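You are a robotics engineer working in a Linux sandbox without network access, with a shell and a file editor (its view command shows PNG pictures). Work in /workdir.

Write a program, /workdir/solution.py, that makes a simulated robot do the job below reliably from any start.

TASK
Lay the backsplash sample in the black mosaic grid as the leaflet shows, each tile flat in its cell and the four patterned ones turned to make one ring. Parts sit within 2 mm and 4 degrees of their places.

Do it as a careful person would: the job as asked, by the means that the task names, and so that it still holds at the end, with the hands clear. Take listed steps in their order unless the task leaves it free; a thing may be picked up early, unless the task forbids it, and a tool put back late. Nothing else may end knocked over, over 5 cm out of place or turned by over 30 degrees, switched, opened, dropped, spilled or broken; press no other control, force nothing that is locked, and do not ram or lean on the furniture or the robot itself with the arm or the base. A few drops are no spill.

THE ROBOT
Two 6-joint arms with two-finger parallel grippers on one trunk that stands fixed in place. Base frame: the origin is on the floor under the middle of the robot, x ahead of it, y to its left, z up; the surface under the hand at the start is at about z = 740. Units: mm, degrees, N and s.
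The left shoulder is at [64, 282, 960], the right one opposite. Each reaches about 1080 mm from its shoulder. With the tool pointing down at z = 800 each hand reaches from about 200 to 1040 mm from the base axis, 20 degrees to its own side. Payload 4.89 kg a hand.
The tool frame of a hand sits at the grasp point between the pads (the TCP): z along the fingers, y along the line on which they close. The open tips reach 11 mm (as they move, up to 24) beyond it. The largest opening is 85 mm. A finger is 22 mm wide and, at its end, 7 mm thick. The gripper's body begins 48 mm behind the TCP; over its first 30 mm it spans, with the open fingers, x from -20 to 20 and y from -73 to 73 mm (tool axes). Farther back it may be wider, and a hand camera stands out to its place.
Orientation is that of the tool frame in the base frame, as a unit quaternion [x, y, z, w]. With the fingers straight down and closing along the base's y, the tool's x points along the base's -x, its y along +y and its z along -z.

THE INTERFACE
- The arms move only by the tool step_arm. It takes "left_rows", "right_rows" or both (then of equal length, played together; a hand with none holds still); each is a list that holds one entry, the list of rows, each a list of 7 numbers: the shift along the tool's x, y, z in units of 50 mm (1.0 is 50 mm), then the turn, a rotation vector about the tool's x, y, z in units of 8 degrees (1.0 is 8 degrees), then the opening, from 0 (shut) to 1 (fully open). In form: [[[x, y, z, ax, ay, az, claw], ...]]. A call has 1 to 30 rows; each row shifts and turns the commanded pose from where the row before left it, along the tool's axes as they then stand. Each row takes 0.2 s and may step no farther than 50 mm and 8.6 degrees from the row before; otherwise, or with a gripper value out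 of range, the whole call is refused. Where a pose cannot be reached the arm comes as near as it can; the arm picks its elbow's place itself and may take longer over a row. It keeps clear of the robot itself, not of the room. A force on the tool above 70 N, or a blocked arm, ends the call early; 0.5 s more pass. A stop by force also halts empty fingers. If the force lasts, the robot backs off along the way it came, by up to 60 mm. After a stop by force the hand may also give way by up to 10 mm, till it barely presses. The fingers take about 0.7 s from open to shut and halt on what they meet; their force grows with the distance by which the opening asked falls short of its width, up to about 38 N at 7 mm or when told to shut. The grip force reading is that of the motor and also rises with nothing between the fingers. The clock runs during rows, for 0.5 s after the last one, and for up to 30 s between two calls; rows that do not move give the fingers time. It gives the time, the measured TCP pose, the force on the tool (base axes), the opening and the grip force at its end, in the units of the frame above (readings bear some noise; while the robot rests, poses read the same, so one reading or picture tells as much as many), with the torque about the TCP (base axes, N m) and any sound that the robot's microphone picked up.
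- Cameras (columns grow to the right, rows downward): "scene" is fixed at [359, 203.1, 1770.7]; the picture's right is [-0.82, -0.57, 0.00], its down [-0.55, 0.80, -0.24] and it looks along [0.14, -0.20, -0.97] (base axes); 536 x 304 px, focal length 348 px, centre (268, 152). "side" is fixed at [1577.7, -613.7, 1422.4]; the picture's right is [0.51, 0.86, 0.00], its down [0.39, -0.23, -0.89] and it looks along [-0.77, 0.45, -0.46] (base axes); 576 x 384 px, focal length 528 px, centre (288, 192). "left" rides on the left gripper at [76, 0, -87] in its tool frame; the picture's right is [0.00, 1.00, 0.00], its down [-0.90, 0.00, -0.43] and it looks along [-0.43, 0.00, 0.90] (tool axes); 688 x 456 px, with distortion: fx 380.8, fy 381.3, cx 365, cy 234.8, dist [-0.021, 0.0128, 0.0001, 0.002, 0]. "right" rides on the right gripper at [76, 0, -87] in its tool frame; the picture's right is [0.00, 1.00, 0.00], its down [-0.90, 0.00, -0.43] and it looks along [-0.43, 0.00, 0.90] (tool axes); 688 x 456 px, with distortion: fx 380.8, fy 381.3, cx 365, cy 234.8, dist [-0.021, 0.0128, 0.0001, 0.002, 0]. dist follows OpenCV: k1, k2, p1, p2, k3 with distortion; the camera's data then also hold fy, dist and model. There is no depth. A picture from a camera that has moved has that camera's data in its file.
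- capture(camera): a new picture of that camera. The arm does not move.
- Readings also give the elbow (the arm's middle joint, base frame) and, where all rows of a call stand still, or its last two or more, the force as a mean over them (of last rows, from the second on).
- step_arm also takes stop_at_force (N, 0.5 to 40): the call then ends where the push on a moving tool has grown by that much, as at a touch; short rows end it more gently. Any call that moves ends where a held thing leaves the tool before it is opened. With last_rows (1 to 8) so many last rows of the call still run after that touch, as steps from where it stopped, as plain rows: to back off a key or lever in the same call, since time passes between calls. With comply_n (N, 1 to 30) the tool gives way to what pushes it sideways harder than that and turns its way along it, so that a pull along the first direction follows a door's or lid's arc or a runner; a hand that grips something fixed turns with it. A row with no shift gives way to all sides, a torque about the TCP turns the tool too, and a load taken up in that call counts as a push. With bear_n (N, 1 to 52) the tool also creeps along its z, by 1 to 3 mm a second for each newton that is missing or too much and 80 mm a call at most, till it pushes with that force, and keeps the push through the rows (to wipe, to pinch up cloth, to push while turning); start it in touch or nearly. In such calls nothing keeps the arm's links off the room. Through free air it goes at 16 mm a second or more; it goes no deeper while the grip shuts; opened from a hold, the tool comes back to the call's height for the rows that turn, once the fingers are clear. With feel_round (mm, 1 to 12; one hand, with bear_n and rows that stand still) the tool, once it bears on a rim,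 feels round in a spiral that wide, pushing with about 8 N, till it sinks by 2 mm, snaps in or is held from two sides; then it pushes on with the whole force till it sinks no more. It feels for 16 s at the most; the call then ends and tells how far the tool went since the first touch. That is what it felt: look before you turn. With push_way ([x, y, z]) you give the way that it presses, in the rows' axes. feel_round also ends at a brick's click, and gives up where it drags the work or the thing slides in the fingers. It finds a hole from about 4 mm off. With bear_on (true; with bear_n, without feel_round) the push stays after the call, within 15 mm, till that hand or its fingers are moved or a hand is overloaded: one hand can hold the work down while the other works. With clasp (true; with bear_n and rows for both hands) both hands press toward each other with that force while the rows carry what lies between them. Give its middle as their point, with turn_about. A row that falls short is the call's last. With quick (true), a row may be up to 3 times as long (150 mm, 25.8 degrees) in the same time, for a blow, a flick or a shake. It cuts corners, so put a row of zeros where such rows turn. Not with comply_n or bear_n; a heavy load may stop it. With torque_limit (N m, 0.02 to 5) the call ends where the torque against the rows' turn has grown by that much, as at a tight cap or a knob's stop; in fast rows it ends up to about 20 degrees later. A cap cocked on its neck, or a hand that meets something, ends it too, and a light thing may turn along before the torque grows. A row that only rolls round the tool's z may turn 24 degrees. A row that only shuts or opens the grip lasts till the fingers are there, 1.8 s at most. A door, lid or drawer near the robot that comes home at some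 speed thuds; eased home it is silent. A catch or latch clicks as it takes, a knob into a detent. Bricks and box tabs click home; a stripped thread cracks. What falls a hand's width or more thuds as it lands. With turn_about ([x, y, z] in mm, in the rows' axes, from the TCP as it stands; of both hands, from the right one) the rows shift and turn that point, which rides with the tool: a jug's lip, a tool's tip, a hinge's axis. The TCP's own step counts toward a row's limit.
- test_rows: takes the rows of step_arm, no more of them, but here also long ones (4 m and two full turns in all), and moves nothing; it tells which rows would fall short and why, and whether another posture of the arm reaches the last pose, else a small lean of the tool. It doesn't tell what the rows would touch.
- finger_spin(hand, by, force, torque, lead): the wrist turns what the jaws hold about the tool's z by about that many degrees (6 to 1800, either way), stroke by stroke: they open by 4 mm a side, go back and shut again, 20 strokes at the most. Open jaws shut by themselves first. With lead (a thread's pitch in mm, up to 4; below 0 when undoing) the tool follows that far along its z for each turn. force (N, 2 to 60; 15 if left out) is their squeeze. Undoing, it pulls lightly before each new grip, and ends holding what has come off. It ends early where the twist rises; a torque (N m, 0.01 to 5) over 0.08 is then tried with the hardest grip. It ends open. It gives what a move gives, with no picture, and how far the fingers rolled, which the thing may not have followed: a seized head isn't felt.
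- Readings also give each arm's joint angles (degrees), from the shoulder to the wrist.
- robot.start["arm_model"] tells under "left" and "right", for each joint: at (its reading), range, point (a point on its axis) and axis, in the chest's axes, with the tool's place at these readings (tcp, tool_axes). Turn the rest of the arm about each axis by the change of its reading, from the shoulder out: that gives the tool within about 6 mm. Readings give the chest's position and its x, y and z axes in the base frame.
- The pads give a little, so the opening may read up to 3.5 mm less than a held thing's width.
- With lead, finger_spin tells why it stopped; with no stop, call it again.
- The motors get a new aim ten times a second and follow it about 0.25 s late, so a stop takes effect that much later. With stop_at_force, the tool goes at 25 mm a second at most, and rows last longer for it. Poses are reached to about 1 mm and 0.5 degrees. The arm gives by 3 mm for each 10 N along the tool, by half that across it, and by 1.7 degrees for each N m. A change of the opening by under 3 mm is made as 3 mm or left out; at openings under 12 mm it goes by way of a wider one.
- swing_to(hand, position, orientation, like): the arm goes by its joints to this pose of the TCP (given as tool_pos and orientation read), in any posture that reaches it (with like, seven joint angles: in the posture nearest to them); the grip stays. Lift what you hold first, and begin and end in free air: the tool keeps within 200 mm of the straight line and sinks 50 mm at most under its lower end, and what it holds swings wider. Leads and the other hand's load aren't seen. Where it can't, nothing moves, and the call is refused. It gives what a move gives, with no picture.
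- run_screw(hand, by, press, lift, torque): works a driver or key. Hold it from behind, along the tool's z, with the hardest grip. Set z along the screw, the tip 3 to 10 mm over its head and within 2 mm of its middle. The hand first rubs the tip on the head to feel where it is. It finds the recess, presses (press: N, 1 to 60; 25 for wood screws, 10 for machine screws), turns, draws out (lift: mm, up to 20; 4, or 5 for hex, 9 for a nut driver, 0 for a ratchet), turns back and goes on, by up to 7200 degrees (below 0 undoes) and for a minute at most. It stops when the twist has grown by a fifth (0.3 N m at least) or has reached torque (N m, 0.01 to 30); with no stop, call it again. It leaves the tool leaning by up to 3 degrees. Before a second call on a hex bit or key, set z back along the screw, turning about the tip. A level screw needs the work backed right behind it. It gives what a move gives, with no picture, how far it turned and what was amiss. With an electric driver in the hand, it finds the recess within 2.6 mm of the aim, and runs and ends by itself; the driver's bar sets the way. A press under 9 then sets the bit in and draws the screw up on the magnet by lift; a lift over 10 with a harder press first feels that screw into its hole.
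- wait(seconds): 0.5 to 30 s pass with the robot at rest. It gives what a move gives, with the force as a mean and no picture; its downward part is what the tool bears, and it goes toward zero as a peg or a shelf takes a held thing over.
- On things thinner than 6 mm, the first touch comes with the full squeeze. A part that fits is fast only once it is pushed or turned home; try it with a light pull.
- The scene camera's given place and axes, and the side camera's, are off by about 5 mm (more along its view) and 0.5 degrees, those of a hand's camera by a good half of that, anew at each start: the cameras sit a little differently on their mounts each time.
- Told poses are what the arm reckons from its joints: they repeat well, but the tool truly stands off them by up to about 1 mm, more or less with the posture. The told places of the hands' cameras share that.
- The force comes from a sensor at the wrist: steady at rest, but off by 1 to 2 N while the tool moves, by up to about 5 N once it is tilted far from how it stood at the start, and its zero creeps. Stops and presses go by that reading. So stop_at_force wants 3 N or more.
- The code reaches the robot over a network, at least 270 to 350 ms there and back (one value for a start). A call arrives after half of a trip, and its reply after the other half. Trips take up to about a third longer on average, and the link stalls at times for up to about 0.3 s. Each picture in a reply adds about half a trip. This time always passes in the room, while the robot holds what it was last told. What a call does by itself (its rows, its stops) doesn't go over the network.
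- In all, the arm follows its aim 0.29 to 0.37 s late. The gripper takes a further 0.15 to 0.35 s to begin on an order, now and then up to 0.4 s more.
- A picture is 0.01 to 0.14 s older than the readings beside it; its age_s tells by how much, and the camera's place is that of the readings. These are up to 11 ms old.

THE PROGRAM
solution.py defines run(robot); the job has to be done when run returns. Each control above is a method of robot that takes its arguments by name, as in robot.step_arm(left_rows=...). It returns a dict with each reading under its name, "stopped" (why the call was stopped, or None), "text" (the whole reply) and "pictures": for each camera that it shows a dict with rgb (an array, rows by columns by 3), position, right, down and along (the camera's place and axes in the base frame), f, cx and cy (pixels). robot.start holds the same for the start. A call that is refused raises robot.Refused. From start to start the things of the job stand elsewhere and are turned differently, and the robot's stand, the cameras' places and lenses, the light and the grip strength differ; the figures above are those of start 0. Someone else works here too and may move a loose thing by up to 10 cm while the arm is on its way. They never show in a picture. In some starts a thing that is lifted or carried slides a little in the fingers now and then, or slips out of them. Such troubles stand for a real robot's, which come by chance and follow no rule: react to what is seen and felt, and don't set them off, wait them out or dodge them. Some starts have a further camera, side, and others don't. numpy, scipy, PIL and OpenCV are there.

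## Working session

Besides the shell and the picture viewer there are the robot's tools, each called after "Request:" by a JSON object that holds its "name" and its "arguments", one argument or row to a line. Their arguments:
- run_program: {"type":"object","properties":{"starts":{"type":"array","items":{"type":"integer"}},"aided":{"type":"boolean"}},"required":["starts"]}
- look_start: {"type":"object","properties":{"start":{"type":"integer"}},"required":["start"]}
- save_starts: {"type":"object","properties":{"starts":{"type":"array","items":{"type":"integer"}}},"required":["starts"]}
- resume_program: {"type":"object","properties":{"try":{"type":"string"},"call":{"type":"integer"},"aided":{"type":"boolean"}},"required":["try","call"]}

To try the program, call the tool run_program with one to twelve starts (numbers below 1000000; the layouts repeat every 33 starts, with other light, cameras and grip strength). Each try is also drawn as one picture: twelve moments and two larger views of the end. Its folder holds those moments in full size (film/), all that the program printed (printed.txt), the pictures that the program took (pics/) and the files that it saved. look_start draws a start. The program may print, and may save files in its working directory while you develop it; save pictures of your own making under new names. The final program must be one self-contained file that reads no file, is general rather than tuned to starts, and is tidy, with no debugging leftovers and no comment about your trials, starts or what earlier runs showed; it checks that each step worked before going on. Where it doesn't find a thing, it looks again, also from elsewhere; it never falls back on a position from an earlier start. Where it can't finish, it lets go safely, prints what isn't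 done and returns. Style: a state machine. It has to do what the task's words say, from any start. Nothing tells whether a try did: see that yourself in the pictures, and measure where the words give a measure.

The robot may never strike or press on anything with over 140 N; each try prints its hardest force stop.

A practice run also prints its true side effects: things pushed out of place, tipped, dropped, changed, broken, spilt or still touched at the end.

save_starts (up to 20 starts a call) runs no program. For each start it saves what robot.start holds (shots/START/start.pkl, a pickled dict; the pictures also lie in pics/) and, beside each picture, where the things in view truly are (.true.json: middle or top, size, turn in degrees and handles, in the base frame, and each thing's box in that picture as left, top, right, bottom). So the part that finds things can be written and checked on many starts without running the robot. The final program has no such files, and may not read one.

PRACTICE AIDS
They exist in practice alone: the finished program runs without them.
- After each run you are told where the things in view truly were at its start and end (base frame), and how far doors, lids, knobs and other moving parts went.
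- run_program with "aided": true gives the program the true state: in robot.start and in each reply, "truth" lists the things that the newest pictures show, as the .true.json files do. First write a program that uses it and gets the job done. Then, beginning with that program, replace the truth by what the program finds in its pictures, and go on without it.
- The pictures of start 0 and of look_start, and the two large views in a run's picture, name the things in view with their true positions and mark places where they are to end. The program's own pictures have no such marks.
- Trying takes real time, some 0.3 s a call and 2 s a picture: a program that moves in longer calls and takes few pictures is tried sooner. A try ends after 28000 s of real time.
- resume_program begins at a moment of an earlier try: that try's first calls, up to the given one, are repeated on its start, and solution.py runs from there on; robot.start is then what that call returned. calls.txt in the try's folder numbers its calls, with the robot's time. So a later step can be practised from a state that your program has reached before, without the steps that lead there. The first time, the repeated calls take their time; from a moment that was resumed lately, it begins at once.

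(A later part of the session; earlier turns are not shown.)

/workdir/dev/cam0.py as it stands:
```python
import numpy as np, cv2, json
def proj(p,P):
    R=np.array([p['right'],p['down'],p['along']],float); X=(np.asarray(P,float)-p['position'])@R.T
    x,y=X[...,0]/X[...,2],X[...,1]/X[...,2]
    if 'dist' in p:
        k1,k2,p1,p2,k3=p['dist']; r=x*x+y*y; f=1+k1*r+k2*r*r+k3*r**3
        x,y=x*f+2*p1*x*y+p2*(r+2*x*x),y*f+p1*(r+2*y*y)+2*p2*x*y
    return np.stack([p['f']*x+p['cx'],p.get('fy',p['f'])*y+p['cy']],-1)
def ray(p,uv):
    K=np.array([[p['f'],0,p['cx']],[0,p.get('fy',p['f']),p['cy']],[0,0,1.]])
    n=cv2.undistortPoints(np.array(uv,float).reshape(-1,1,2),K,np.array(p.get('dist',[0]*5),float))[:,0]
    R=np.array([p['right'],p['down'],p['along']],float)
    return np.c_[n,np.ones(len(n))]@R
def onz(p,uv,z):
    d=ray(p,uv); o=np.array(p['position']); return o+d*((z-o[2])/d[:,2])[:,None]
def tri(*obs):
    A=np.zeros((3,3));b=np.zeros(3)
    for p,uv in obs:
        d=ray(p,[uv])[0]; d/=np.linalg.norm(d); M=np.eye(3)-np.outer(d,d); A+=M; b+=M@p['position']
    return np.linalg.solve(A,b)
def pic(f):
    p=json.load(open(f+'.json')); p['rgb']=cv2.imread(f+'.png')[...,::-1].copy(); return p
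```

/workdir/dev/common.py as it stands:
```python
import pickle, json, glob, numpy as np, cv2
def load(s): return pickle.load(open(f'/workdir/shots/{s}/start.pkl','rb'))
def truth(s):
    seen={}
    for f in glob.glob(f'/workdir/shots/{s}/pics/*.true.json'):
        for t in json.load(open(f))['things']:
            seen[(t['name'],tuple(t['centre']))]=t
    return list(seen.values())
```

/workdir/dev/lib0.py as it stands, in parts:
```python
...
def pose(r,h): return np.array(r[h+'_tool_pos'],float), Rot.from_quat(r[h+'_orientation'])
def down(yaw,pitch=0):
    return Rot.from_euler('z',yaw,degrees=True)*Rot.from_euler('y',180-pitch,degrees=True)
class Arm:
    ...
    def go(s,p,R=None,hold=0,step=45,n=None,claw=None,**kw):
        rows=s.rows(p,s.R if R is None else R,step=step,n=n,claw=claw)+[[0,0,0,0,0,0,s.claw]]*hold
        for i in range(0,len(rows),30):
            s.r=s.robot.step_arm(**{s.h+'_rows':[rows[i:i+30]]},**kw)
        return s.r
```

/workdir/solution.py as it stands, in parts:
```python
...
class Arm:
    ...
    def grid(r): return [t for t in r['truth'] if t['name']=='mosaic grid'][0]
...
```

View /workdir/dev/b.png

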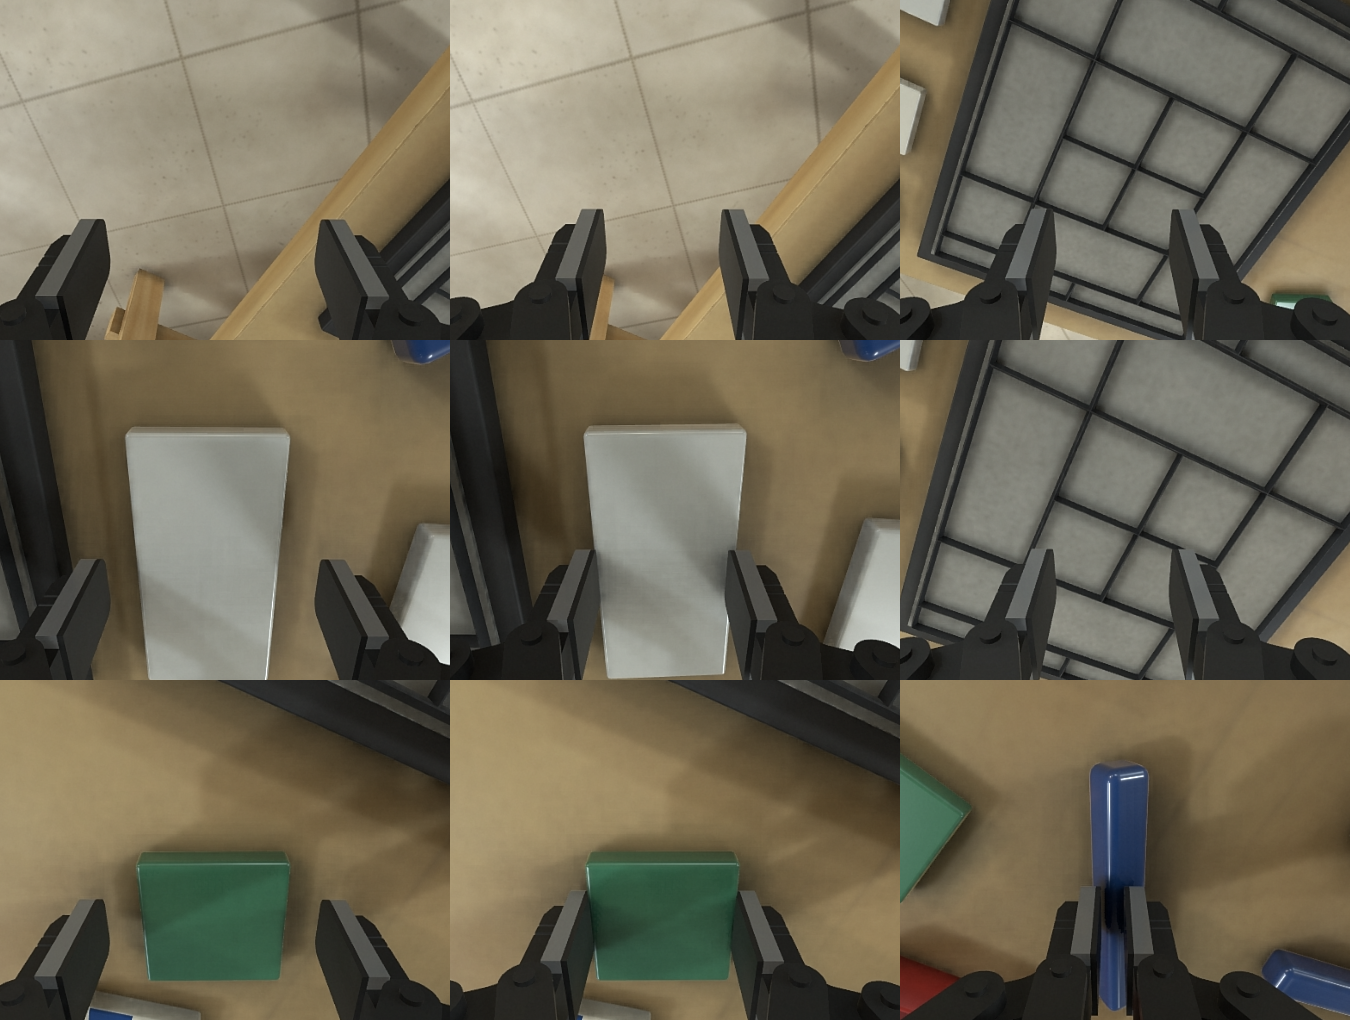

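```bash
cd /workdir; cat >> dev/lib0.py <<'E'
def brief(r,h):
    p,R=pose(r,h); M=R.as_matrix()
    return f"{r[h+'_tool_pos']} yaw={np.degrees(np.arctan2(-M[1,0],-M[0,0])):.2f} F{r[h+'_ft_force']} w={r[h+'_gripper_width']} g={r[h+'_grasp_force']} {(r['stopped'] or '')[25:55]}"
def sync(A): A.p,A.R=pose(A.r,A.h)
E
cat dev/lib0.py > solution.py; cat >> solution.py <<'E'
def run(robot):
    A=Arm(robot,'right'); h='right'; log=[]
    T=robot.start['truth']
    def near(n): return min([t for t in T if t['name'].startswith(n)],key=lambda t:np.hypot(t['centre'][0]-600,t['centre'][1]+300))
    A.go([600,-250,900],down(0),hold=2)
    rng=np.random.default_rng(0)
    for size in (1.5,3,6,12):
      for n in (1,):
        E=[]
        for k in range(6):
            A.go(A.p+[size,size,0],n=1)
            A.go(np.array([600,-250,900])+rng.uniform(-.5,.5,3),n=n,hold=1); E.append(np.array(A.r[h+'_tool_pos'])-A.p)
        print('size',size,np.round(E,1).tolist())
    for n,w,top,depths in (('green',48,750,(9,7,6,5,4,3)),('long',48,750,(7,5,4)),('blue',16,756,(9,7,6,5))):
        tip=21.2 if w==48 else 23.8
        for d in depths:
          for sq in (3,30):
            if sq==3 and d>5: continue
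            A.go([*A.p[:2],815])
            if d==depths[0]:
                t=near(n); A.go([*t['centre'][:2],815],down((t['yaw']+90)%180-90),claw=(w+16)/85)
            r=robot.capture(camera=h); T=r['truth']; t=min(T,key=lambda u:np.hypot(u['centre'][0]-t['centre'][0],u['centre'][1]-t['centre'][1]))
            yaw=(t['yaw']+90)%180-90
            A.go([*t['centre'][:2],815],down(yaw),claw=(w+16)/85,hold=1)
            A.go([*t['centre'][:2],top-d+tip],step=25,hold=1); z0=A.r[h+'_tool_pos'][2]; s=f'{n} depth {top+tip-z0:.1f} sq {sq}:'
            A.go(A.p,claw=max(0,w-sq)/85,hold=5); s+=f" dz {A.r[h+'_tool_pos'][2]-z0:.1f} w {A.r[h+'_gripper_width']} g {A.r[h+'_grasp_force']} F {A.r[h+'_ft_force']}"
            A.go(A.p+[0,0,10],step=5,hold=8); s+=f" | lifted w {A.r[h+'_gripper_width']} g {A.r[h+'_grasp_force']} {(A.r['stopped'] or '')[:50]}"
            r=robot.capture(camera=h); log.append((s,r['pictures'][h])); u=min(r['truth'],key=lambda u:np.hypot(u['centre'][0]-t['centre'][0],u['centre'][1]-t['centre'][1])); print(s,u['centre'][2],u['tilt'])
            sync(A); A.go([*A.p[:2],z0+0.5],step=5); A.go(A.p,claw=(w+16)/85,hold=3); sync(A)
    pickle.dump(log,open('log.pkl','wb'))
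E
```

```text
(no output)
```

Request:
{"name": "run_program", "arguments": {
  "starts": [4,10],
  "aided": true
}}

```text
start 4: the program ran to its end; ended at 335 s after 223 calls; force stops 2, the hardest at 70 N; side effects: none; picture: runs/007_start4/film.png
truly, at the start (base frame, mm): mosaic grid middle [825.0, -27.0, 750.0], turned -95.0 degrees; patterned tile middle [721.0, 149.0, 745.0], turned -82.0 degrees; long white tile middle [848.0, 148.0, 745.0], turned 0.0 degrees; green tile middle [625.0, 132.0, 745.0], turned 14.0 degrees; blue liner tile middle [765.0, 300.0, 748.0], turned -27.0 degrees; patterned tile middle [626.0, -49.0, 745.0], turned -83.0 degrees; long white tile middle [822.0, -236.0, 745.0], turned -26.0 degrees; green tile middle [632.0, -175.0, 745.0], turned -174.0 degrees; blue liner tile middle [730.0, -405.0, 748.0], turned 165.0 degrees; patterned tile middle [724.0, 221.0, 745.0], turned 0.0 degrees; long white tile middle [860.0, 221.0, 745.0], turned 180.0 degrees; green tile middle [638.0, 223.0, 745.0], turned -81.0 degrees; blue liner tile middle [960.0, 286.0, 748.0], turned 7.0 degrees; patterned tile middle [717.0, -235.0, 745.0], turned -132.0 degrees; long white tile middle [830.0, -395.0, 745.0], turned 100.0 degrees; green tile middle [704.0, -312.0, 745.0], turned -4.0 degrees
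truly, at the end (base frame, mm): mosaic grid middle [825.0, -27.0, 750.0], turned -95.0 degrees; patterned tile middle [721.0, 149.0, 745.0], turned -82.0 degrees; long white tile middle [848.0, 148.0, 745.0], turned 0.0 degrees; green tile middle [625.0, 132.0, 745.0], turned 14.0 degrees; blue liner tile middle [765.0, 300.0, 748.0], turned -27.0 degrees; patterned tile middle [626.0, -49.0, 745.0], turned -83.0 degrees; long white tile middle [824.0, -235.0, 745.0], turned -26.0 degrees; green tile middle [632.0, -175.0, 745.0], turned -174.0 degrees; blue liner tile middle [729.0, -406.0, 748.0], turned 165.0 degrees; patterned tile middle [724.0, 221.0, 745.0], turned 0.0 degrees; long white tile middle [860.0, 221.0, 745.0], turned 180.0 degrees; green tile middle [638.0, 223.0, 745.0], turned -81.0 degrees; blue liner tile middle [960.0, 286.0, 748.0], turned 7.0 degrees; patterned tile middle [717.0, -237.0, 745.0], turned -134.0 degrees; long white tile middle [830.0, -395.0, 745.0], turned 100.0 degrees; green tile middle [707.0, -306.0, 745.0], turned -4.0 degrees
size 1.5 [[0.4, 0.2, -0.3], [0.1, 0.7, -0.3], [-0.2, 0.1, 0.3], [0.1, -0.4, -0.3], [-0.2, 0.6, -0.3], [-0.2, 0.0, -0.0]]
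size 3 [[-0.4, 0.6, 0.6], [0.1, 0.8, -0.1], [-0.1, 0.1, -0.4], [-0.2, -0.1, 0.0], [-0.1, 0.2, 0.4], [-0.4, 0.1, 0.2]]
size 6 [[-0.1, 0.6, -0.5], [-0.2, 0.0, 0.4], [-0.3, 0.3, 0.3], [0.3, 0.3, 0.1], [-0.3, 0.4, -0.3], [-0.4, 0.0, 0.4]]
size 12 [[-0.3, 0.9, 0.0], [0.3, 0.3, 0.1], [0.3, 0.5, 0.2], [-0.1, 0.6, -0.5], [0.0, 0.8, 0.1], [0.1, 0.7, 0.6]]
green depth 9.5 sq 30: dz 0.3 w 47.9 g 40.8 F [0.2, 0.3, 0.8] | lifted w 47.9 g 40.7  756.0 0
green depth 7.5 sq 30: dz 0.2 w 47.9 g 41.6 F [0.1, 0.3, 1.2] | lifted w 47.9 g 40.5  755.0 0
green depth 5.9 sq 30: dz 0.3 w 47.9 g 40.5 F [0.8, 0.0, 0.6] | lifted w 47.9 g 41.0  755.0 0
green depth 5.1 sq 3: dz 0.2 w 47.9 g 18.7 F [0.2, 0.8, 0.5] | lifted w 47.9 g 19.0  755.0 0
green depth 5.0 sq 30: dz 0.3 w 47.9 g 40.7 F [0.3, 0.4, 1.4] | lifted w 47.9 g 40.9  755.0 0
green depth 4.0 sq 3: dz 0.2 w 47.9 g 18.8 F [0.6, 0.3, 0.6] | lifted w 47.9 g 18.9  754.0 0
green depth 4.0 sq 30: dz 0.3 w 47.9 g 40.6 F [0.3, 0.7, 1.7] | lifted w 47.9 g 40.8  755.0 0
green depth 3.3 sq 3: dz 3.1 w 45.2 g 0.0 F [0.3, 0.3, 0.9] | lifted w 45.2 g 0.1  745.0 0
green depth 4.2 sq 30: dz 6.4 w 18.4 g 0.0 F [0.8, 0.3, 1.7] | lifted w 18.4 g 0.1  745.0 0
long depth 12.1 sq 30: dz 1.8 w 47.9 g 41.2 F [0.4, -0.8, 3.3] | lifted w 47.9 g 40.7  753.0 0
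long depth 4.7 sq 3: dz 0.2 w 47.9 g 19.2 F [0.6, 0.4, 0.8] | lifted w 47.9 g 19.6  755.0 0
long depth 4.6 sq 30: dz 0.3 w 47.9 g 40.2 F [0.0, 0.3, 1.6] | lifted w 47.9 g 40.8  754.0 0
long depth 3.9 sq 3: dz 4.0 w 42.8 g 0.3 F [-0.3, -0.1, 2.8] | lifted w 45.6 g 0.1  745.0 0
long depth 6.7 sq 30: dz 0.4 w 47.9 g 41.2 F [-0.3, 0.5, 2.1] | lifted w 47.9 g 40.3  754.0 0
blue depth 9.4 sq 30: dz 0.1 w 16.0 g 41.1 F [0.6, 0.9, 1.0] | lifted w 16.0 g 41.0  758.0 0
blue depth 7.5 sq 30: dz 0.2 w 16.0 g 40.9 F [0.3, 0.7, 1.2] | lifted w 16.0 g 40.9  758.0 0
blue depth 6.2 sq 30: dz 0.1 w 16.0 g 40.8 F [-0.1, 0.3, 1.1] | lifted w 16.0 g 40.3  758.0 0
blue depth 5.4 sq 3: dz 0.2 w 16.0 g 18.7 F [0.1, 0.2, 1.1] | lifted w 16.0 g 17.8  758.0 0
blue depth 4.9 sq 30: dz 0.1 w 16.0 g 40.5 F [0.3, 0.2, 0.5] | lifted w 16.0 g 40.8  758.0 0

start 10: the program ran to its end; ended at 352 s after 223 calls; force stops 0; side effects: none; picture: runs/007_start10/film.png
truly, at the start (base frame, mm): mosaic grid middle [840.0, -14.0, 750.0], turned -89.0 degrees; patterned tile middle [648.0, 71.0, 745.0], turned -91.0 degrees; long white tile middle [848.0, 148.0, 745.0], turned 0.0 degrees; green tile middle [626.0, 146.0, 745.0], turned 178.0 degrees; blue liner tile middle [676.0, 306.0, 748.0], turned 175.0 degrees; patterned tile middle [821.0, -439.0, 745.0], turned 157.0 degrees; long white tile middle [926.0, -362.0, 745.0], turned -2.0 degrees; green tile middle [816.0, -319.0, 745.0], turned -85.0 degrees; blue liner tile middle [740.0, -287.0, 748.0], turned 85.0 degrees; patterned tile middle [876.0, 229.0, 745.0], turned 2.0 degrees; long white tile middle [968.0, 248.0, 745.0], turned 70.0 degrees; green tile middle [644.0, 245.0, 745.0], turned -83.0 degrees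; blue liner tile middle [756.0, 208.0, 748.0], turned -14.0 degrees; patterned tile middle [802.0, -211.0, 745.0], turned 7.0 degrees; long white tile middle [957.0, -250.0, 745.0], turned -134.0 degrees; green tile middle [677.0, -210.0, 745.0], turned -118.0 degrees
truly, at the end (base frame, mm): mosaic grid middle [840.0, -14.0, 750.0], turned -89.0 degrees; patterned tile middle [648.0, 71.0, 745.0], turned -91.0 degrees; long white tile middle [848.0, 148.0, 745.0], turned 0.0 degrees; green tile middle [626.0, 146.0, 745.0], turned 178.0 degrees; blue liner tile middle [676.0, 306.0, 748.0], turned 175.0 degrees; patterned tile middle [821.0, -439.0, 745.0], turned 157.0 degrees; long white tile middle [926.0, -360.0, 745.0], turned -2.0 degrees; green tile middle [816.0, -319.0, 745.0], turned -85.0 degrees; blue liner tile middle [740.0, -287.0, 748.0], turned 85.0 degrees; patterned tile middle [876.0, 229.0, 745.0], turned 2.0 degrees; long white tile middle [968.0, 248.0, 745.0], turned 70.0 degrees; green tile middle [644.0, 245.0, 745.0], turned -83.0 degrees; blue liner tile middle [756.0, 208.0, 748.0], turned -14.0 degrees; patterned tile middle [802.0, -211.0, 745.0], turned 7.0 degrees; long white tile middle [957.0, -250.0, 745.0], turned -134.0 degrees; green tile middle [680.0, -211.0, 745.0], turned -118.0 degrees
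size 1.5 [[0.1, -0.2, 0.1], [-0.0, -0.1, -1.0], [0.1, -0.4, -0.5], [-0.4, -0.0, 0.1], [-0.4, -0.4, -0.7], [-0.2, -0.4, -0.4]]
size 3 [[-0.1, 0.3, -0.1], [0.3, -0.5, -0.8], [-0.3, 0.1, -0.1], [0.0, -0.4, -0.8], [0.1, -0.6, -0.4], [0.2, -0.3, -0.4]]
size 6 [[-0.5, -0.4, -0.0], [-0.5, 0.1, -0.6], [0.1, -0.3, -0.8], [0.0, -0.4, -0.1], [-0.3, -0.2, -0.1], [-0.1, -0.1, -0.5]]
size 12 [[-0.0, -0.5, -0.1], [0.6, -0.1, -0.5], [0.2, 0.1, -0.4], [0.1, 0.1, -0.2], [-0.1, -0.1, 0.0], [-0.0, -0.5, -0.5]]
green depth 9.0 sq 30: dz 0.2 w 48.0 g 24.5 F [-0.2, -0.2, 0.7] | lifted w 48.0 g 24.9  755.0 0
green depth 6.6 sq 30: dz 0.2 w 48.0 g 24.6 F [-1.0, -0.2, 0.7] | lifted w 48.0 g 24.9  755.0 0
green depth 6.1 sq 30: dz 0.1 w 48.0 g 24.4 F [-1.1, -0.3, 0.0] | lifted w 48.0 g 24.4  755.0 0
green depth 5.2 sq 3: dz 0.1 w 48.0 g 18.6 F [0.2, 0.2, 0.1] | lifted w 48.0 g 17.7  754.0 0
green depth 4.8 sq 30: dz 0.1 w 48.0 g 24.6 F [-0.3, 0.0, 0.6] | lifted w 48.0 g 24.9  755.0 0
green depth 4.0 sq 3: dz 0.1 w 48.0 g 19.4 F [-0.4, -0.8, -0.3] | lifted w 48.0 g 18.5  754.0 0
green depth 4.0 sq 30: dz 0.1 w 48.0 g 25.0 F [-1.0, 0.0, 0.0] | lifted w 19.2 g 0.1 stopped in row 5 (right hand): the held thing left 745.0 0
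green depth 9.6 sq 3: dz 0.2 w 48.0 g 18.8 F [-0.2, 0.2, 0.5] | lifted w 48.0 g 18.5  755.0 0
green depth 3.0 sq 30: dz 5.8 w 18.5 g 0.1 F [-0.8, 0.0, 1.3] | lifted w 18.5 g 0.2  745.0 0
long depth 12.9 sq 30: dz 2.9 w 48.0 g 24.6 F [-2.6, -1.3, 5.4] | lifted w 48.0 g 24.3  752.0 0
long depth 6.8 sq 3: dz 0.0 w 48.0 g 19.1 F [-1.4, -0.1, -0.5] | lifted w 48.0 g 19.2  755.0 0
long depth 4.8 sq 30: dz 0.1 w 48.0 g 24.1 F [-0.7, 0.0, 0.4] | lifted w 48.0 g 25.2  755.0 0
long depth 4.0 sq 3: dz -0.1 w 48.0 g 19.6 F [-0.1, 0.4, -0.4] | lifted w 48.0 g 19.4  754.0 0
long depth 3.6 sq 30: dz 0.0 w 48.0 g 24.9 F [-1.1, -0.4, -0.3] | lifted w 48.0 g 25.2  755.0 0
blue depth 8.6 sq 30: dz 0.0 w 16.0 g 24.9 F [0.6, 0.0, 0.3] | lifted w 16.0 g 24.8  758.0 0
blue depth 7.2 sq 30: dz -0.1 w 16.0 g 24.1 F [-0.2, -0.3, -0.5] | lifted w 16.0 g 24.8  758.0 0
blue depth 6.0 sq 30: dz 0.1 w 16.0 g 24.5 F [0.6, -0.1, 0.0] | lifted w 16.0 g 24.8  758.0 0
blue depth 5.0 sq 3: dz 0.0 w 16.0 g 18.6 F [0.3, 0.1, -0.7] | lifted w 16.0 g 19.8  758.0 0
blue depth 4.5 sq 30: dz 0.0 w 16.0 g 25.1 F [0.0, -0.3, -0.8] | lifted w 16.0 g 24.4  757.0 0
```

```bash
cd /workdir/dev
python3 -c "
from common import *
from cam0 import *
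for s in range(0,33,2):
    p=load(s)['pictures']; print(s,p['scene']['position'],p['scene']['f'],p['side']['position'],p['left']['f'],p['left']['cx'],p['left']['cy'],p['left']['rgb'].shape[:2],p['right']['f'],p['left']['dist'][:2])
log=pickle.load(open('../runs/006_start30/log.pkl','rb')); d={l[0]:l[1] for l in log}
p=d['touch green']; print(p['position'])
cv2.imwrite('a.png',cv2.resize(p['rgb'],None,fx=2,fy=2,interpolation=cv2.INTER_CUBIC)[...,::-1])
"
```

```text
0 [ 359.   203.1 1770.7] 347.9 [1577.7 -613.7 1422.4] 380.8 365.0 234.8 (456, 688) 380.8 [-0.021   0.0128]
2 [ 608.  -317.8 1827.9] 338.4 [1019.2 -961.9 1140.9] 380.8 365.0 234.8 (456, 688) 380.8 [-0.021   0.0128]
4 [ 517.6   62.6 1849. ] 302.3 [  54.8 -726.9 1144.1] 380.8 365.0 234.8 (456, 688) 380.8 [-0.021   0.0128]
6 [ 526.7  -36.1 1795.5] 376.7 [ 196.6 -774.1 1054.6] 380.8 365.0 234.8 (456, 688) 380.8 [-0.021   0.0128]
8 [ 680.7 -221.7 1813.5] 356.3 [1218.3 -644.1 1255. ] 380.8 365.0 234.8 (456, 688) 380.8 [-0.021   0.0128]
10 [ 586.2  171.4 1832.9] 312.1 [ 275.8  740.3 1136.9] 380.8 365.0 234.8 (456, 688) 380.8 [-0.021   0.0128]
12 [ 401.2 -179.8 1857.6] 412.8 [   7.3  580.4 1105.4] 380.8 365.0 234.8 (456, 688) 380.8 [-0.021   0.0128]
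14 [ 530.1 -220.  1814.7] 380.9 [ 613.5 -940.3 1204.7] 380.8 365.0 234.8 (456, 688) 380.8 [-0.021   0.0128]
16 [ 486.3 -171.2 1821.3] 339.3 [1756.2 -522.1 1242.8] 380.8 365.0 234.8 (456, 688) 380.8 [-0.021   0.0128]
18 [ 537.2   16.5 1805. ] 319.3 [ -71.9 -916.1 1392.4] 380.8 365.0 234.8 (456, 688) 380.8 [-0.021   0.0128]
20 [ 800.2 -455.  1784.8] 322.7 [  838.2 -1006.1  1192.6] 380.8 365.0 234.8 (456, 688) 380.8 [-0.021   0.0128]
22 [ 762.8   61.7 1807.2] 288.8 [ 431.  -826.4 1285.5] 380.8 365.0 234.8 (456, 688) 380.8 [-0.021   0.0128]
24 [ 612.9 -211.6 1854.6] 417.6 [1443.  -514.6 1185.6] 380.8 365.0 234.8 (456, 688) 380.8 [-0.021   0.0128]
26 [ 521.3 -259.5 1822.6] 305.4 [ 383.  -930.1 1067.7] 380.8 365.0 234.8 (456, 688) 380.8 [-0.021   0.0128]
28 [ 663.8 -231.3 1792.5] 417.6 [1329.2 -600.9 1110.8] 380.8 365.0 234.8 (456, 688) 380.8 [-0.021   0.0128]
30 [ 402.2  -62.5 1738.5] 275.3 [  64.3  459.8 1157.5] 380.8 365.0 234.8 (456, 688) 380.8 [-0.021   0.0128]
32 [ 646.4   74.1 1786.4] 324.4 [ 552.2  766.1 1105.5] 380.8 365.0 234.8 (456, 688) 380.8 [-0.021   0.0128]
[641.9 -94.2 869.9]
```

View /workdir/dev/a.png

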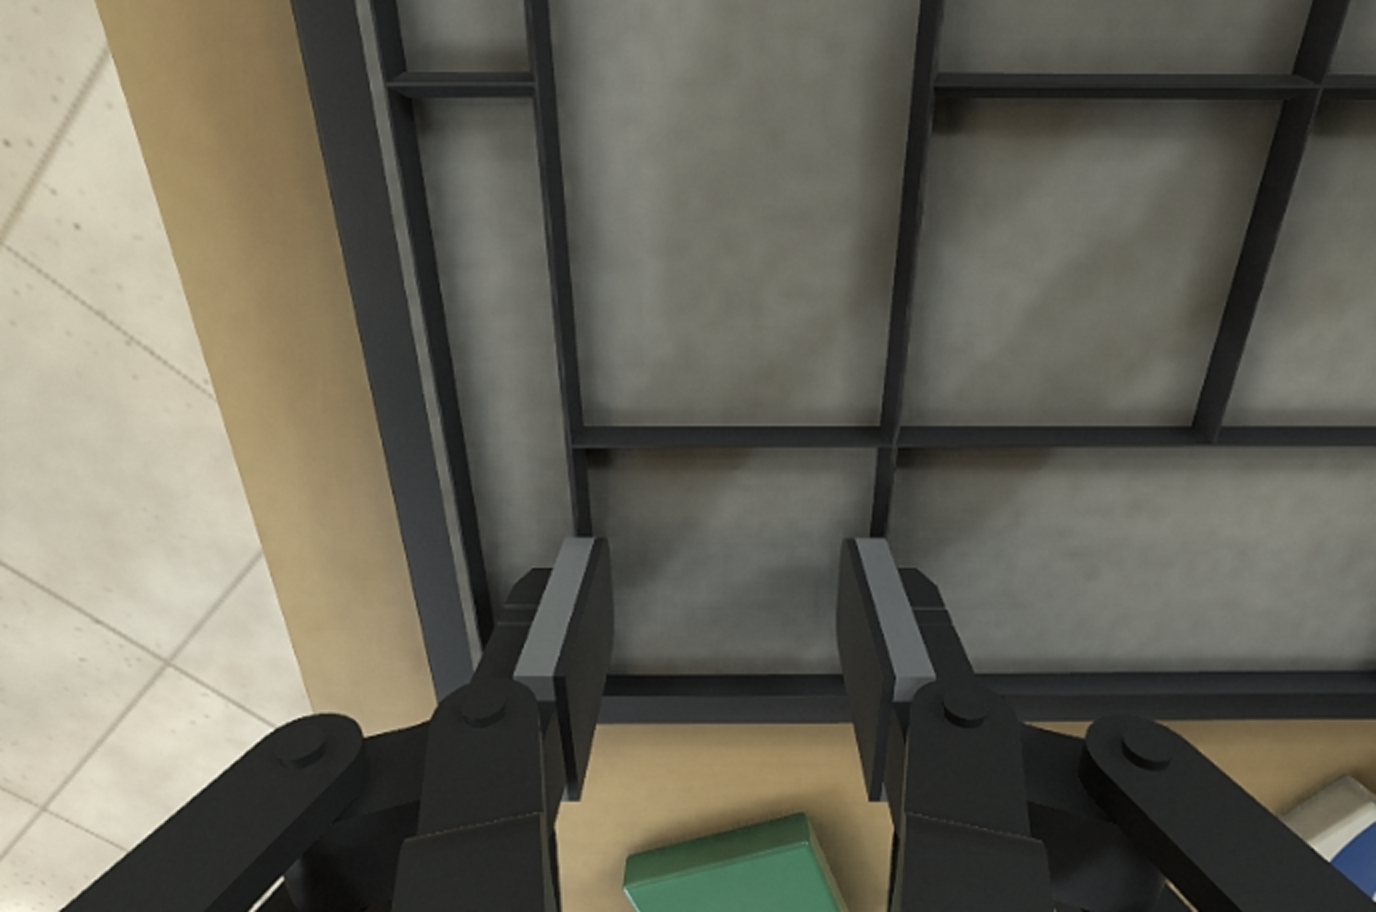

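```bash
mkdir -p /workdir/dev/parts; cd /workdir/dev
cat > parts/10_base.py <<'E'
"""Lays the backsplash sample in the mosaic grid, in the leaflet's order.

Lengths are in mm and angles in radians. A pose of a tile or of the grid is
[x, y, z, roll, pitch, yaw] of its middle in the base frame.
"""
import itertools
from dataclasses import dataclass, field

import cv2
import numpy as np
from scipy import ndimage
from scipy.spatial.transform import Rotation

DEG = np.pi / 180
UP = np.array([0.0, 0.0, 1.0])

# ---------------------------------------------------------------- the things

TABLE_Z = 740.0
GRID_SIZE = np.array([236.0, 276.0, 20.0])
GRID_FLOOR = 5.0        # heights over the grid's middle
GRID_RIDGE = 10.0
GRID_PLATE = 2.0
RIB_FOOT = 1.5          # half widths of a rib
RIB_CREST = 0.2


@dataclass(frozen=True)
class Kind:
    name: str
    size: tuple
    rounding: float
    turns: int          # in how many ways it looks the same from above


PATTERNED = Kind("patterned", (48.0, 48.0, 10.0), 1.5, 1)
WHITE = Kind("long white", (100.0, 48.0, 10.0), 1.5, 2)
GREEN = Kind("green", (48.0, 48.0, 10.0), 1.5, 4)
LINER = Kind("blue liner", (100.0, 16.0, 16.0), 3.0, 2)
KINDS = (PATTERNED, WHITE, GREEN, LINER)

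# The leaflet's steps: kind, x, y and yaw in the grid. A patterned tile has its
# yellow corner at its own (-x, -y), so these yaws turn the arcs into one ring.
PLAN = (
    [(PATTERNED, 26 * sx, 26 * sy, q * 90 * DEG)
     for q, (sx, sy) in enumerate([(1, 1), (-1, 1), (-1, -1), (1, -1)])]
    + [(WHITE, 0, 78 * s, 0.0) for s in (1, -1)]
    + [(WHITE, 78 * s, 0, 90 * DEG) for s in (1, -1)]
    + [(GREEN, 78 * sx, 78 * sy, 0.0) for sx in (1, -1) for sy in (1, -1)]
    + [(LINER, 52 * sx, 114 * sy, 0.0) for sx in (1, -1) for sy in (1, -1)]
)

RIBS = (
    [((104 * s, -124), (104 * s, 124)) for s in (1, -1)]
    + [((52 * s, -104), (52 * s, 104)) for s in (1, -1)]
    + [((0, 104 * s), (0, 124 * s)) for s in (1, -1)]
    + [((-104, y * s), (104, y * s)) for y in (52, 104, 124) for s in (1, -1)]
    + [((0, -52), (0, 52)), ((-52, 0), (52, 0))]
)

# ------------------------------------------------------------------ geometry


def unit(v):
    v = np.asarray(v, float)
    return v / np.maximum(np.linalg.norm(v, axis=-1, keepdims=True), 1e-12)


def wrap(angle, period=2 * np.pi):
    return (angle + period / 2) % period - period / 2


def heading(angle):
    return np.stack([np.cos(angle), np.sin(angle)], -1)


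def turned(xy, angle):
    xy = np.asarray(xy, float)
    c, s = np.cos(angle), np.sin(angle)
    return np.stack([c * xy[..., 0] - s * xy[..., 1], s * xy[..., 0] + c * xy[..., 1]], -1)


def frame_of(pose):
    """The 4 x 4 matrix of a pose."""
    frame = np.eye(4)
    frame[:3, :3] = Rotation.from_euler("xyz", pose[3:6]).as_matrix()
    frame[:3, 3] = pose[:3]
    return frame


def pose_of(frame):
    return np.r_[frame[:3, 3], Rotation.from_matrix(frame[:3, :3]).as_euler("xyz")]


def apply(frame, points):
    return points @ frame[:3, :3].T + frame[:3, 3]


def box(frame, size, centre=(0, 0, 0)):
    """A solid that can hide things from a camera."""
    return frame @ frame_of([*centre, 0, 0, 0]), np.asarray(size, float) / 2


def outline(xy, yaw, size, step=4.0):
    """Points round a rectangle."""
    a, b = size[0] / 2, size[1] / 2
    corners = np.array([(a, b), (-a, b), (-a, -b), (a, -b), (a, b)])
    points = [np.linspace(p, q, int(np.linalg.norm(q - p) / step) + 2)
              for p, q in zip(corners, corners[1:])]
    return np.asarray(xy[:2]) + turned(np.vstack(points), yaw)


def gap_to(points, pose, size):
    """How far the points lie outside a rectangle (negative inside)."""
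    over = np.abs(turned(points - pose[:2], -pose[5])) - np.asarray(size[:2]) / 2
    return np.linalg.norm(np.maximum(over, 0), axis=-1) + np.minimum(over.max(-1), 0)


def tip_length(width):
    """How far the finger tips reach beyond the TCP at an opening."""
    return np.interp(width, [0, 17, 34, 48, 60, 73, 85], [23.7, 23.8, 22.9, 21.2, 18.7, 15.3, 10.7])


def gripper_boxes(tool, width):
    tip, half = tip_length(width), width / 2
    boxes = []
    for s in (1, -1):
        boxes += [box(tool, (25, 9.5, 42), (0, s * (half + 3.7), tip - 20)),
                  box(tool, (22, 13, 50), (0, s * (half + 13), tip - 28)),
                  box(tool, (40, 80, 45), (0, s * (half + 36), tip - 58))]
    return boxes


def robust_solve(residuals, start, mean, sigma, scale, rounds=4):
    """Least squares that disregards outliers, with a prior on every unknown."""
    x = np.array(start, float)
    steps = np.minimum(sigma, 1.0) * 1e-3
    for _ in range(rounds):
        r = residuals(x)
        slopes = np.stack([(residuals(x + d) - r) / s for d, s in zip(np.diag(steps), steps)], 1)
        weight = 1 / (1 + (r / scale) ** 2) ** 2 / max(scale, 1.0) ** 2
        normal = slopes.T @ (slopes * weight[:, None]) + np.diag(1 / sigma ** 2)
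        x -= np.linalg.solve(normal, slopes.T @ (weight * r) + (x - mean) / sigma ** 2)
    return x, np.sqrt(np.diag(np.linalg.inv(normal)))


E
cat > parts/20_view.py <<'E'
# -------------------------------------------------------------------- seeing


def camera_frame(picture):
    frame = np.eye(4)
    axes = np.array([picture["right"], picture["down"], picture["along"]], float).T
    frame[:3, :3] = Rotation.from_matrix(axes).as_matrix()
    frame[:3, 3] = picture["position"]
    return frame


class View:
    """A picture with its camera; `mount` corrects the camera's told place."""

    def __init__(self, picture, mount=np.zeros(6), tool=None, width=85.0):
        self.rgb = np.asarray(picture["rgb"], np.float32)
        self.grey = self.rgb.mean(2)
        self.focal = np.array([picture["f"], picture.get("fy", picture["f"])], float)
        self.centre = np.array([picture["cx"], picture["cy"]], float) - 0.5
        self.dist = np.array(picture.get("dist", np.zeros(5)), float)
        self.told = camera_frame(picture)
        self.tool = tool
        self.blockers = [] if tool is None else gripper_boxes(tool, width)
        self.remount(mount)

    def remount(self, mount):
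        self.frame = self.told @ frame_of(mount)
        self.eye = self.frame[:3, 3]

    def depth(self, points):
        return (points - self.eye) @ self.frame[:3, 2]

    def project(self, points):
        local = (points - self.eye) @ self.frame[:3, :3]
        z = np.maximum(local[..., 2], 1e-3)
        x, y = np.clip(local[..., 0] / z, -3, 3), np.clip(local[..., 1] / z, -3, 3)
        k1, k2, p1, p2, k3 = self.dist
        r = x * x + y * y
        radial = 1 + r * (k1 + r * (k2 + r * k3))
        bent = np.stack([x * radial + 2 * p1 * x * y + p2 * (r + 2 * x * x),
                         y * radial + 2 * p2 * x * y + p1 * (r + 2 * y * y)], -1)
        return bent * self.focal + self.centre

    def rays(self, pixels):
        """Directions through the pixels, each one mm deep."""
        matrix = np.array([[self.focal[0], 0, self.centre[0]], [0, self.focal[1], self.centre[1]], [0, 0, 1]])
        flat = cv2.undistortPoints(np.asarray(pixels, float).reshape(-1, 1, 2), matrix, self.dist)[:, 0]
        return np.c_[flat, np.ones(len(flat))] @ self.frame[:3, :3].T

    def sees(self, points, others=(), border=4):
        """Which points lie in the picture and behind none of the solids."""
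        pixels = self.project(points)
        limit = np.array(self.grey.shape[::-1]) - 1 - border
        seen = (pixels >= border).all(-1) & (pixels <= limit).all(-1) & (self.depth(points) > 20)
        for frame, half in itertools.chain(self.blockers, others):
            origin = (self.eye - frame[:3, 3]) @ frame[:3, :3]
            way = (points[seen] - self.eye) @ frame[:3, :3] + 1e-9
            a, b = (-half - origin) / way, (half - origin) / way
            enter, leave = np.minimum(a, b).max(-1), np.maximum(a, b).min(-1)
            seen[seen] = (enter > leave) | (enter > 1) | (leave < 0)
        return seen

    def sample(self, image, pixels):
        pixels = np.asarray(pixels, np.float32)
        return cv2.remap(image, pixels[..., 0], pixels[..., 1], cv2.INTER_LINEAR,
                         borderMode=cv2.BORDER_REPLICATE)


@dataclass
class Edges:
    """Points of a body's outline with the lines on which a picture shows them."""
    view: View
    points: np.ndarray
    found: np.ndarray
    normals: np.ndarray
    sought: int

    def misses(self, frame):
        return ((self.view.project(apply(frame, self.points)) - self.found) * self.normals).sum(-1)


def trace(view, frame, contour, contrast, reach, others):
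    """Looks across a predicted outline for the nearest clear edge.

    The contour gives points, tangents and outward directions in the body's
    frame; `contrast` turns colour profiles into edge strengths (1 is clear).
    """
    points, tangents, outward = contour
    seen = view.sees(apply(frame, points), others) & view.sees(apply(frame, points + outward), others)
    points, tangents, outward = points[seen], tangents[seen], outward[seen]
    if len(points) == 0:
        return Edges(view, points, points[:, :2], points[:, :2], 0)
    at = view.project(apply(frame, points))
    along = unit(view.project(apply(frame, points + tangents)) - at)
    normals = along[:, ::-1] * [1, -1]
    normals *= np.sign(((view.project(apply(frame, points + outward)) - at) * normals).sum(-1))[:, None]
    offsets = np.arange(-reach - 1.5, reach + 1.6, 0.5)
    across = at[:, None] + offsets[:, None] * normals[:, None]
    profiles = np.mean([view.sample(view.rgb, across + k * along[:, None]) for k in (-1.5, 0, 1.5)], 0)
    strength = contrast(profiles[:, :-4], profiles[:, 4:], points)
    offsets = offsets[2:-2]
    middle = strength[:, 1:-1]
    peaks = (middle >= strength[:, :-2]) & (middle > strength[:, 2:]) & (middle > 1)
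    merit = np.where(peaks, np.sqrt(np.abs(middle)) * np.exp(-0.5 * (offsets[1:-1] / reach) ** 2), 0)
    rows, best = np.flatnonzero(merit.max(1) > 0), merit.argmax(1) + 1
    before, top, after = (strength[rows, best[rows] + k] for k in (-1, 0, 1))
    shift = offsets[best[rows]] + 0.25 * (before - after) / (before - 2 * top + after)
    return Edges(view, points[rows], at[rows] + shift[:, None] * normals[rows], normals[rows], len(points))


@dataclass
class Fit:
    pose: np.ndarray
    spread: np.ndarray
    support: int        # outline points that the picture bears out
    share: float        # of those in sight
    edges: list


def fit_outline(views, contour_for, contrast, pose, sigma, slack, others=()):
    """Moves a body, at most about `slack` mm, till its outline meets the pictures'."""
    mean = np.array(pose, float)
    pose, spread, edges = mean, sigma, []
    for share in (1, 0.6, 0.35, 0, 0):
        frame, edges, scale = frame_of(pose), [], 0
        for view in views:
            reach = max(2.0, round(share * slack * view.focal[0] / np.linalg.norm(view.eye - pose[:3])))
            eye = (view.eye - frame[:3, 3]) @ frame[:3, :3]
            edges.append(trace(view, frame, contour_for(eye), contrast, reach, others))
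            scale = max(scale, reach * 0.5)
        if sum(len(e.points) for e in edges) < 8:
            return Fit(mean, sigma, 0, 0.0, [])
        pose, spread = robust_solve(lambda x: np.concatenate([e.misses(frame_of(x)) for e in edges]),
                                    pose, mean, sigma, scale, rounds=3)
    support = sum(int((np.abs(e.misses(frame_of(pose))) < 1.0).sum()) for e in edges)
    return Fit(pose, spread, support, support / sum(e.sought for e in edges), edges)


def line_contour(start, end, step, trim, outward, profile, eye):
    """One side of a long straight body: of its cross-section's corners, given
    as (outward, up), the one that stands out farthest as seen from the eye."""
    start, end = np.array([*start, 0.0]), np.array([*end, 0.0])
    tangent, length = unit(end - start), np.linalg.norm(end - start)
    eye_out, eye_up = (eye - start) @ outward, eye[2]
    out, up = max(profile, key=lambda c: (c[0] - eye_out) / (eye_up - c[1]))
    spots = np.linspace(trim, length - trim, max(2, int((length - 2 * trim) / step) + 1))
    points = start + spots[:, None] * tangent + out * outward + up * UP
    return points, np.tile(tangent, (len(spots), 1)), np.tile(outward, (len(spots), 1))


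def grid_contour(eye):
    parts = []
    for start, end in RIBS:
        side = np.cross(unit(np.subtract([*end, 0], [*start, 0])), UP)
        for s in (1, -1):
            parts.append(line_contour(start, end, 5.0, 5.0, s * side,
                                      [(RIB_FOOT, GRID_FLOOR), (RIB_CREST, GRID_RIDGE)], eye))
    a, b, c = GRID_SIZE / 2
    corners = [(a, b), (-a, b), (-a, -b), (a, -b), (a, b)]
    for start, end in zip(corners, corners[1:]):
        side = np.cross(unit(np.subtract([*end, 0], [*start, 0])), UP)
        parts.append(line_contour(start, end, 6.0, 5.0, side, [(0, -c), (0, GRID_PLATE)], eye))
    return tuple(np.vstack(p) for p in zip(*parts))


def dark_to_light(inner, outer, _points):
    inner, outer = inner.mean(-1), outer.mean(-1)
    return (outer - inner) / 7.0 * (outer > 1.15 * inner)


E
cat > build.sh <<'E'
#!/bin/bash
cd /workdir/dev; cat parts/[0-9]*.py > sol.py
E
chmod +x build.sh; ./build.sh; cat > t_rib.py <<'E'
import sol, pickle, numpy as np, cv2
from sol import *
log=pickle.load(open('../runs/006_start30/log.pkl','rb'))
V=[]
for tag,p,T,pos,q in log:
    if tag.startswith('grid') or tag in('near pat','touch green','near blue','up green'):
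        tool=np.eye(4); tool[:3,:3]=Rotation.from_quat(q).as_matrix(); tool[:3,3]=pos
        w=85 if tag.startswith('grid') else {'near pat':40.4,'touch green':39.6,'near blue':8,'up green':52.8}[tag]
        V.append(View(p,tool=tool,width=w))
g=np.array([698,-36,750,0,0,-45*DEG]); sig=np.array([10,10,5,DEG,DEG,3*DEG])
def draw(v,f,name):
    im=cv2.resize(v.rgb,None,fx=2,fy=2,interpolation=cv2.INTER_CUBIC).clip(0,255).astype(np.uint8)
    e=f.edges[0]
    for p,m in zip(v.project(apply(frame_of(f.pose),e.points)),e.misses(frame_of(f.pose))):
        cv2.circle(im,tuple(np.round((p*2+.5)*8).astype(int)),10,(0,255,0) if abs(m)<.5 else (255,0,0),-1,shift=3)
    cv2.imwrite(name,im[...,::-1])
F=[fit_outline([v],grid_contour,dark_to_light,g,sig,8) for v in V]
for f in F: print(f.pose[:3].round(2),(f.pose[3:]/DEG).round(2),f.support,round(f.share,2),np.median(np.abs(f.edges[0].misses(frame_of(f.pose)))).round(2))
draw(V[9],F[9],'a.png')
# profile offsets per class
E=[f.edges[0] for f in F]
def cls(e):
    P=e.points; fr=(np.abs(P[:,0])>117)|(np.abs(P[:,1])>137)
    return np.where(fr,np.where(P[:,2]<0,2,3),np.where(P[:,2]>7,1,0))
def res(x):
    out=[]
    for k,e in enumerate(E):
        pose=F[k].pose+x[9+6*k:15+6*k]; c=cls(e); P=e.points.copy()
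        P[:,2]+=np.array([x[4],0,x[5],x[6]])[c]
        fr=frame_of(pose); m=((e.view.project(apply(fr,P))-e.found)*e.normals).sum(-1)
        out.append(m+x[c]*381/e.view.depth(apply(fr,P))+x[7])
    return np.concatenate(out)
n=9+6*len(E); s=np.r_[np.ones(9)*2,np.tile([2,2,2,.02,.02,.02],len(E))]
x,sp=robust_solve(res,np.zeros(n),np.zeros(n),s,0.7,6)
print('out foot,crest,framebottom,frametop',x[:4].round(2),'dz floor,bottom,plate',x[4:7].round(2),'px',x[7].round(2),np.median(np.abs(res(x))))
for dc in (-0.5,0,0.5):
  for v in V: v.centre=np.array([365,234.8])+dc
  def res2(x):
    for v in V: v.remount(x[:6])
    return np.concatenate([e.misses(frame_of(x[6:])) for e in E])
  m=np.r_[np.zeros(6),g]; x,sp=robust_solve(res2,m,m,np.array([3,3,4,.01,.01,.01,10,10,.02,1e-4,1e-4,.1]),1.0,10)
  print(dc,x[:3].round(2),(x[3:6]/DEG).round(2),x[6:9].round(2),x[11]/DEG,np.median(np.abs(res2(x))))
E
python3 t_rib.py
```

```text
[696.62 -38.19 748.56] [ -0.16  -0.15 -45.19] 986 0.92 0.14
[699.03 -37.97 748.12] [ 3.000e-02 -2.500e-01 -4.519e+01] 1033 0.97 0.18
[696.41 -35.56 748.38] [ -0.1    0.05 -45.2 ] 1021 0.96 0.18
[698.37 -34.94 748.17] [  0.08   0.05 -45.22] 1004 0.98 0.17
[698.22 -35.04 748.33] [ 6.000e-02  4.000e-02 -4.521e+01] 1003 0.98 0.17
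[696.17 -36.13 748.46] [-1.60e-01  4.00e-02 -4.52e+01] 975 0.98 0.17
[697.01 -35.04 748.35] [-4.000e-02  6.000e-02 -4.517e+01] 918 0.97 0.2
[698.27 -34.93 748.36] [  0.07   0.07 -45.2 ] 957 0.98 0.2
[697.14 -35.07 748.4 ] [-4.000e-02  3.000e-02 -4.518e+01] 673 0.92 0.17
[696.36 -36.4  748.2 ] [ -0.09  -0.16 -45.14] 192 0.8 0.24
[696.33 -36.42 748.2 ] [-1.700e-01 -4.000e-02 -4.518e+01] 364 0.93 0.18
[696.47 -36.67 748.25] [ -0.15   0.13 -45.19] 207 0.95 0.26
out foot,crest,framebottom,frametop [ 0.12  0.29  0.   -0.11] dz floor,bottom,plate [1.47 0.   1.56] px -0.09 0.08200629008230678
-0.5 [ 0.54  1.91 -0.95] [ 0.02  0.15 -0.03] [697.78 -36.72 750.  ] -45.093579971062624 0.1993269814459939
0 [ 0.59  2.02 -1.01] [-0.04  0.21 -0.06] [697.78 -36.73 750.  ] -45.066208859945085 0.19746954448322904
0.5 [ 0.65  2.12 -1.08] [-0.09  0.27 -0.08] [697.77 -36.73 750.  ] -45.03812347132132 0.19924218532719248
```

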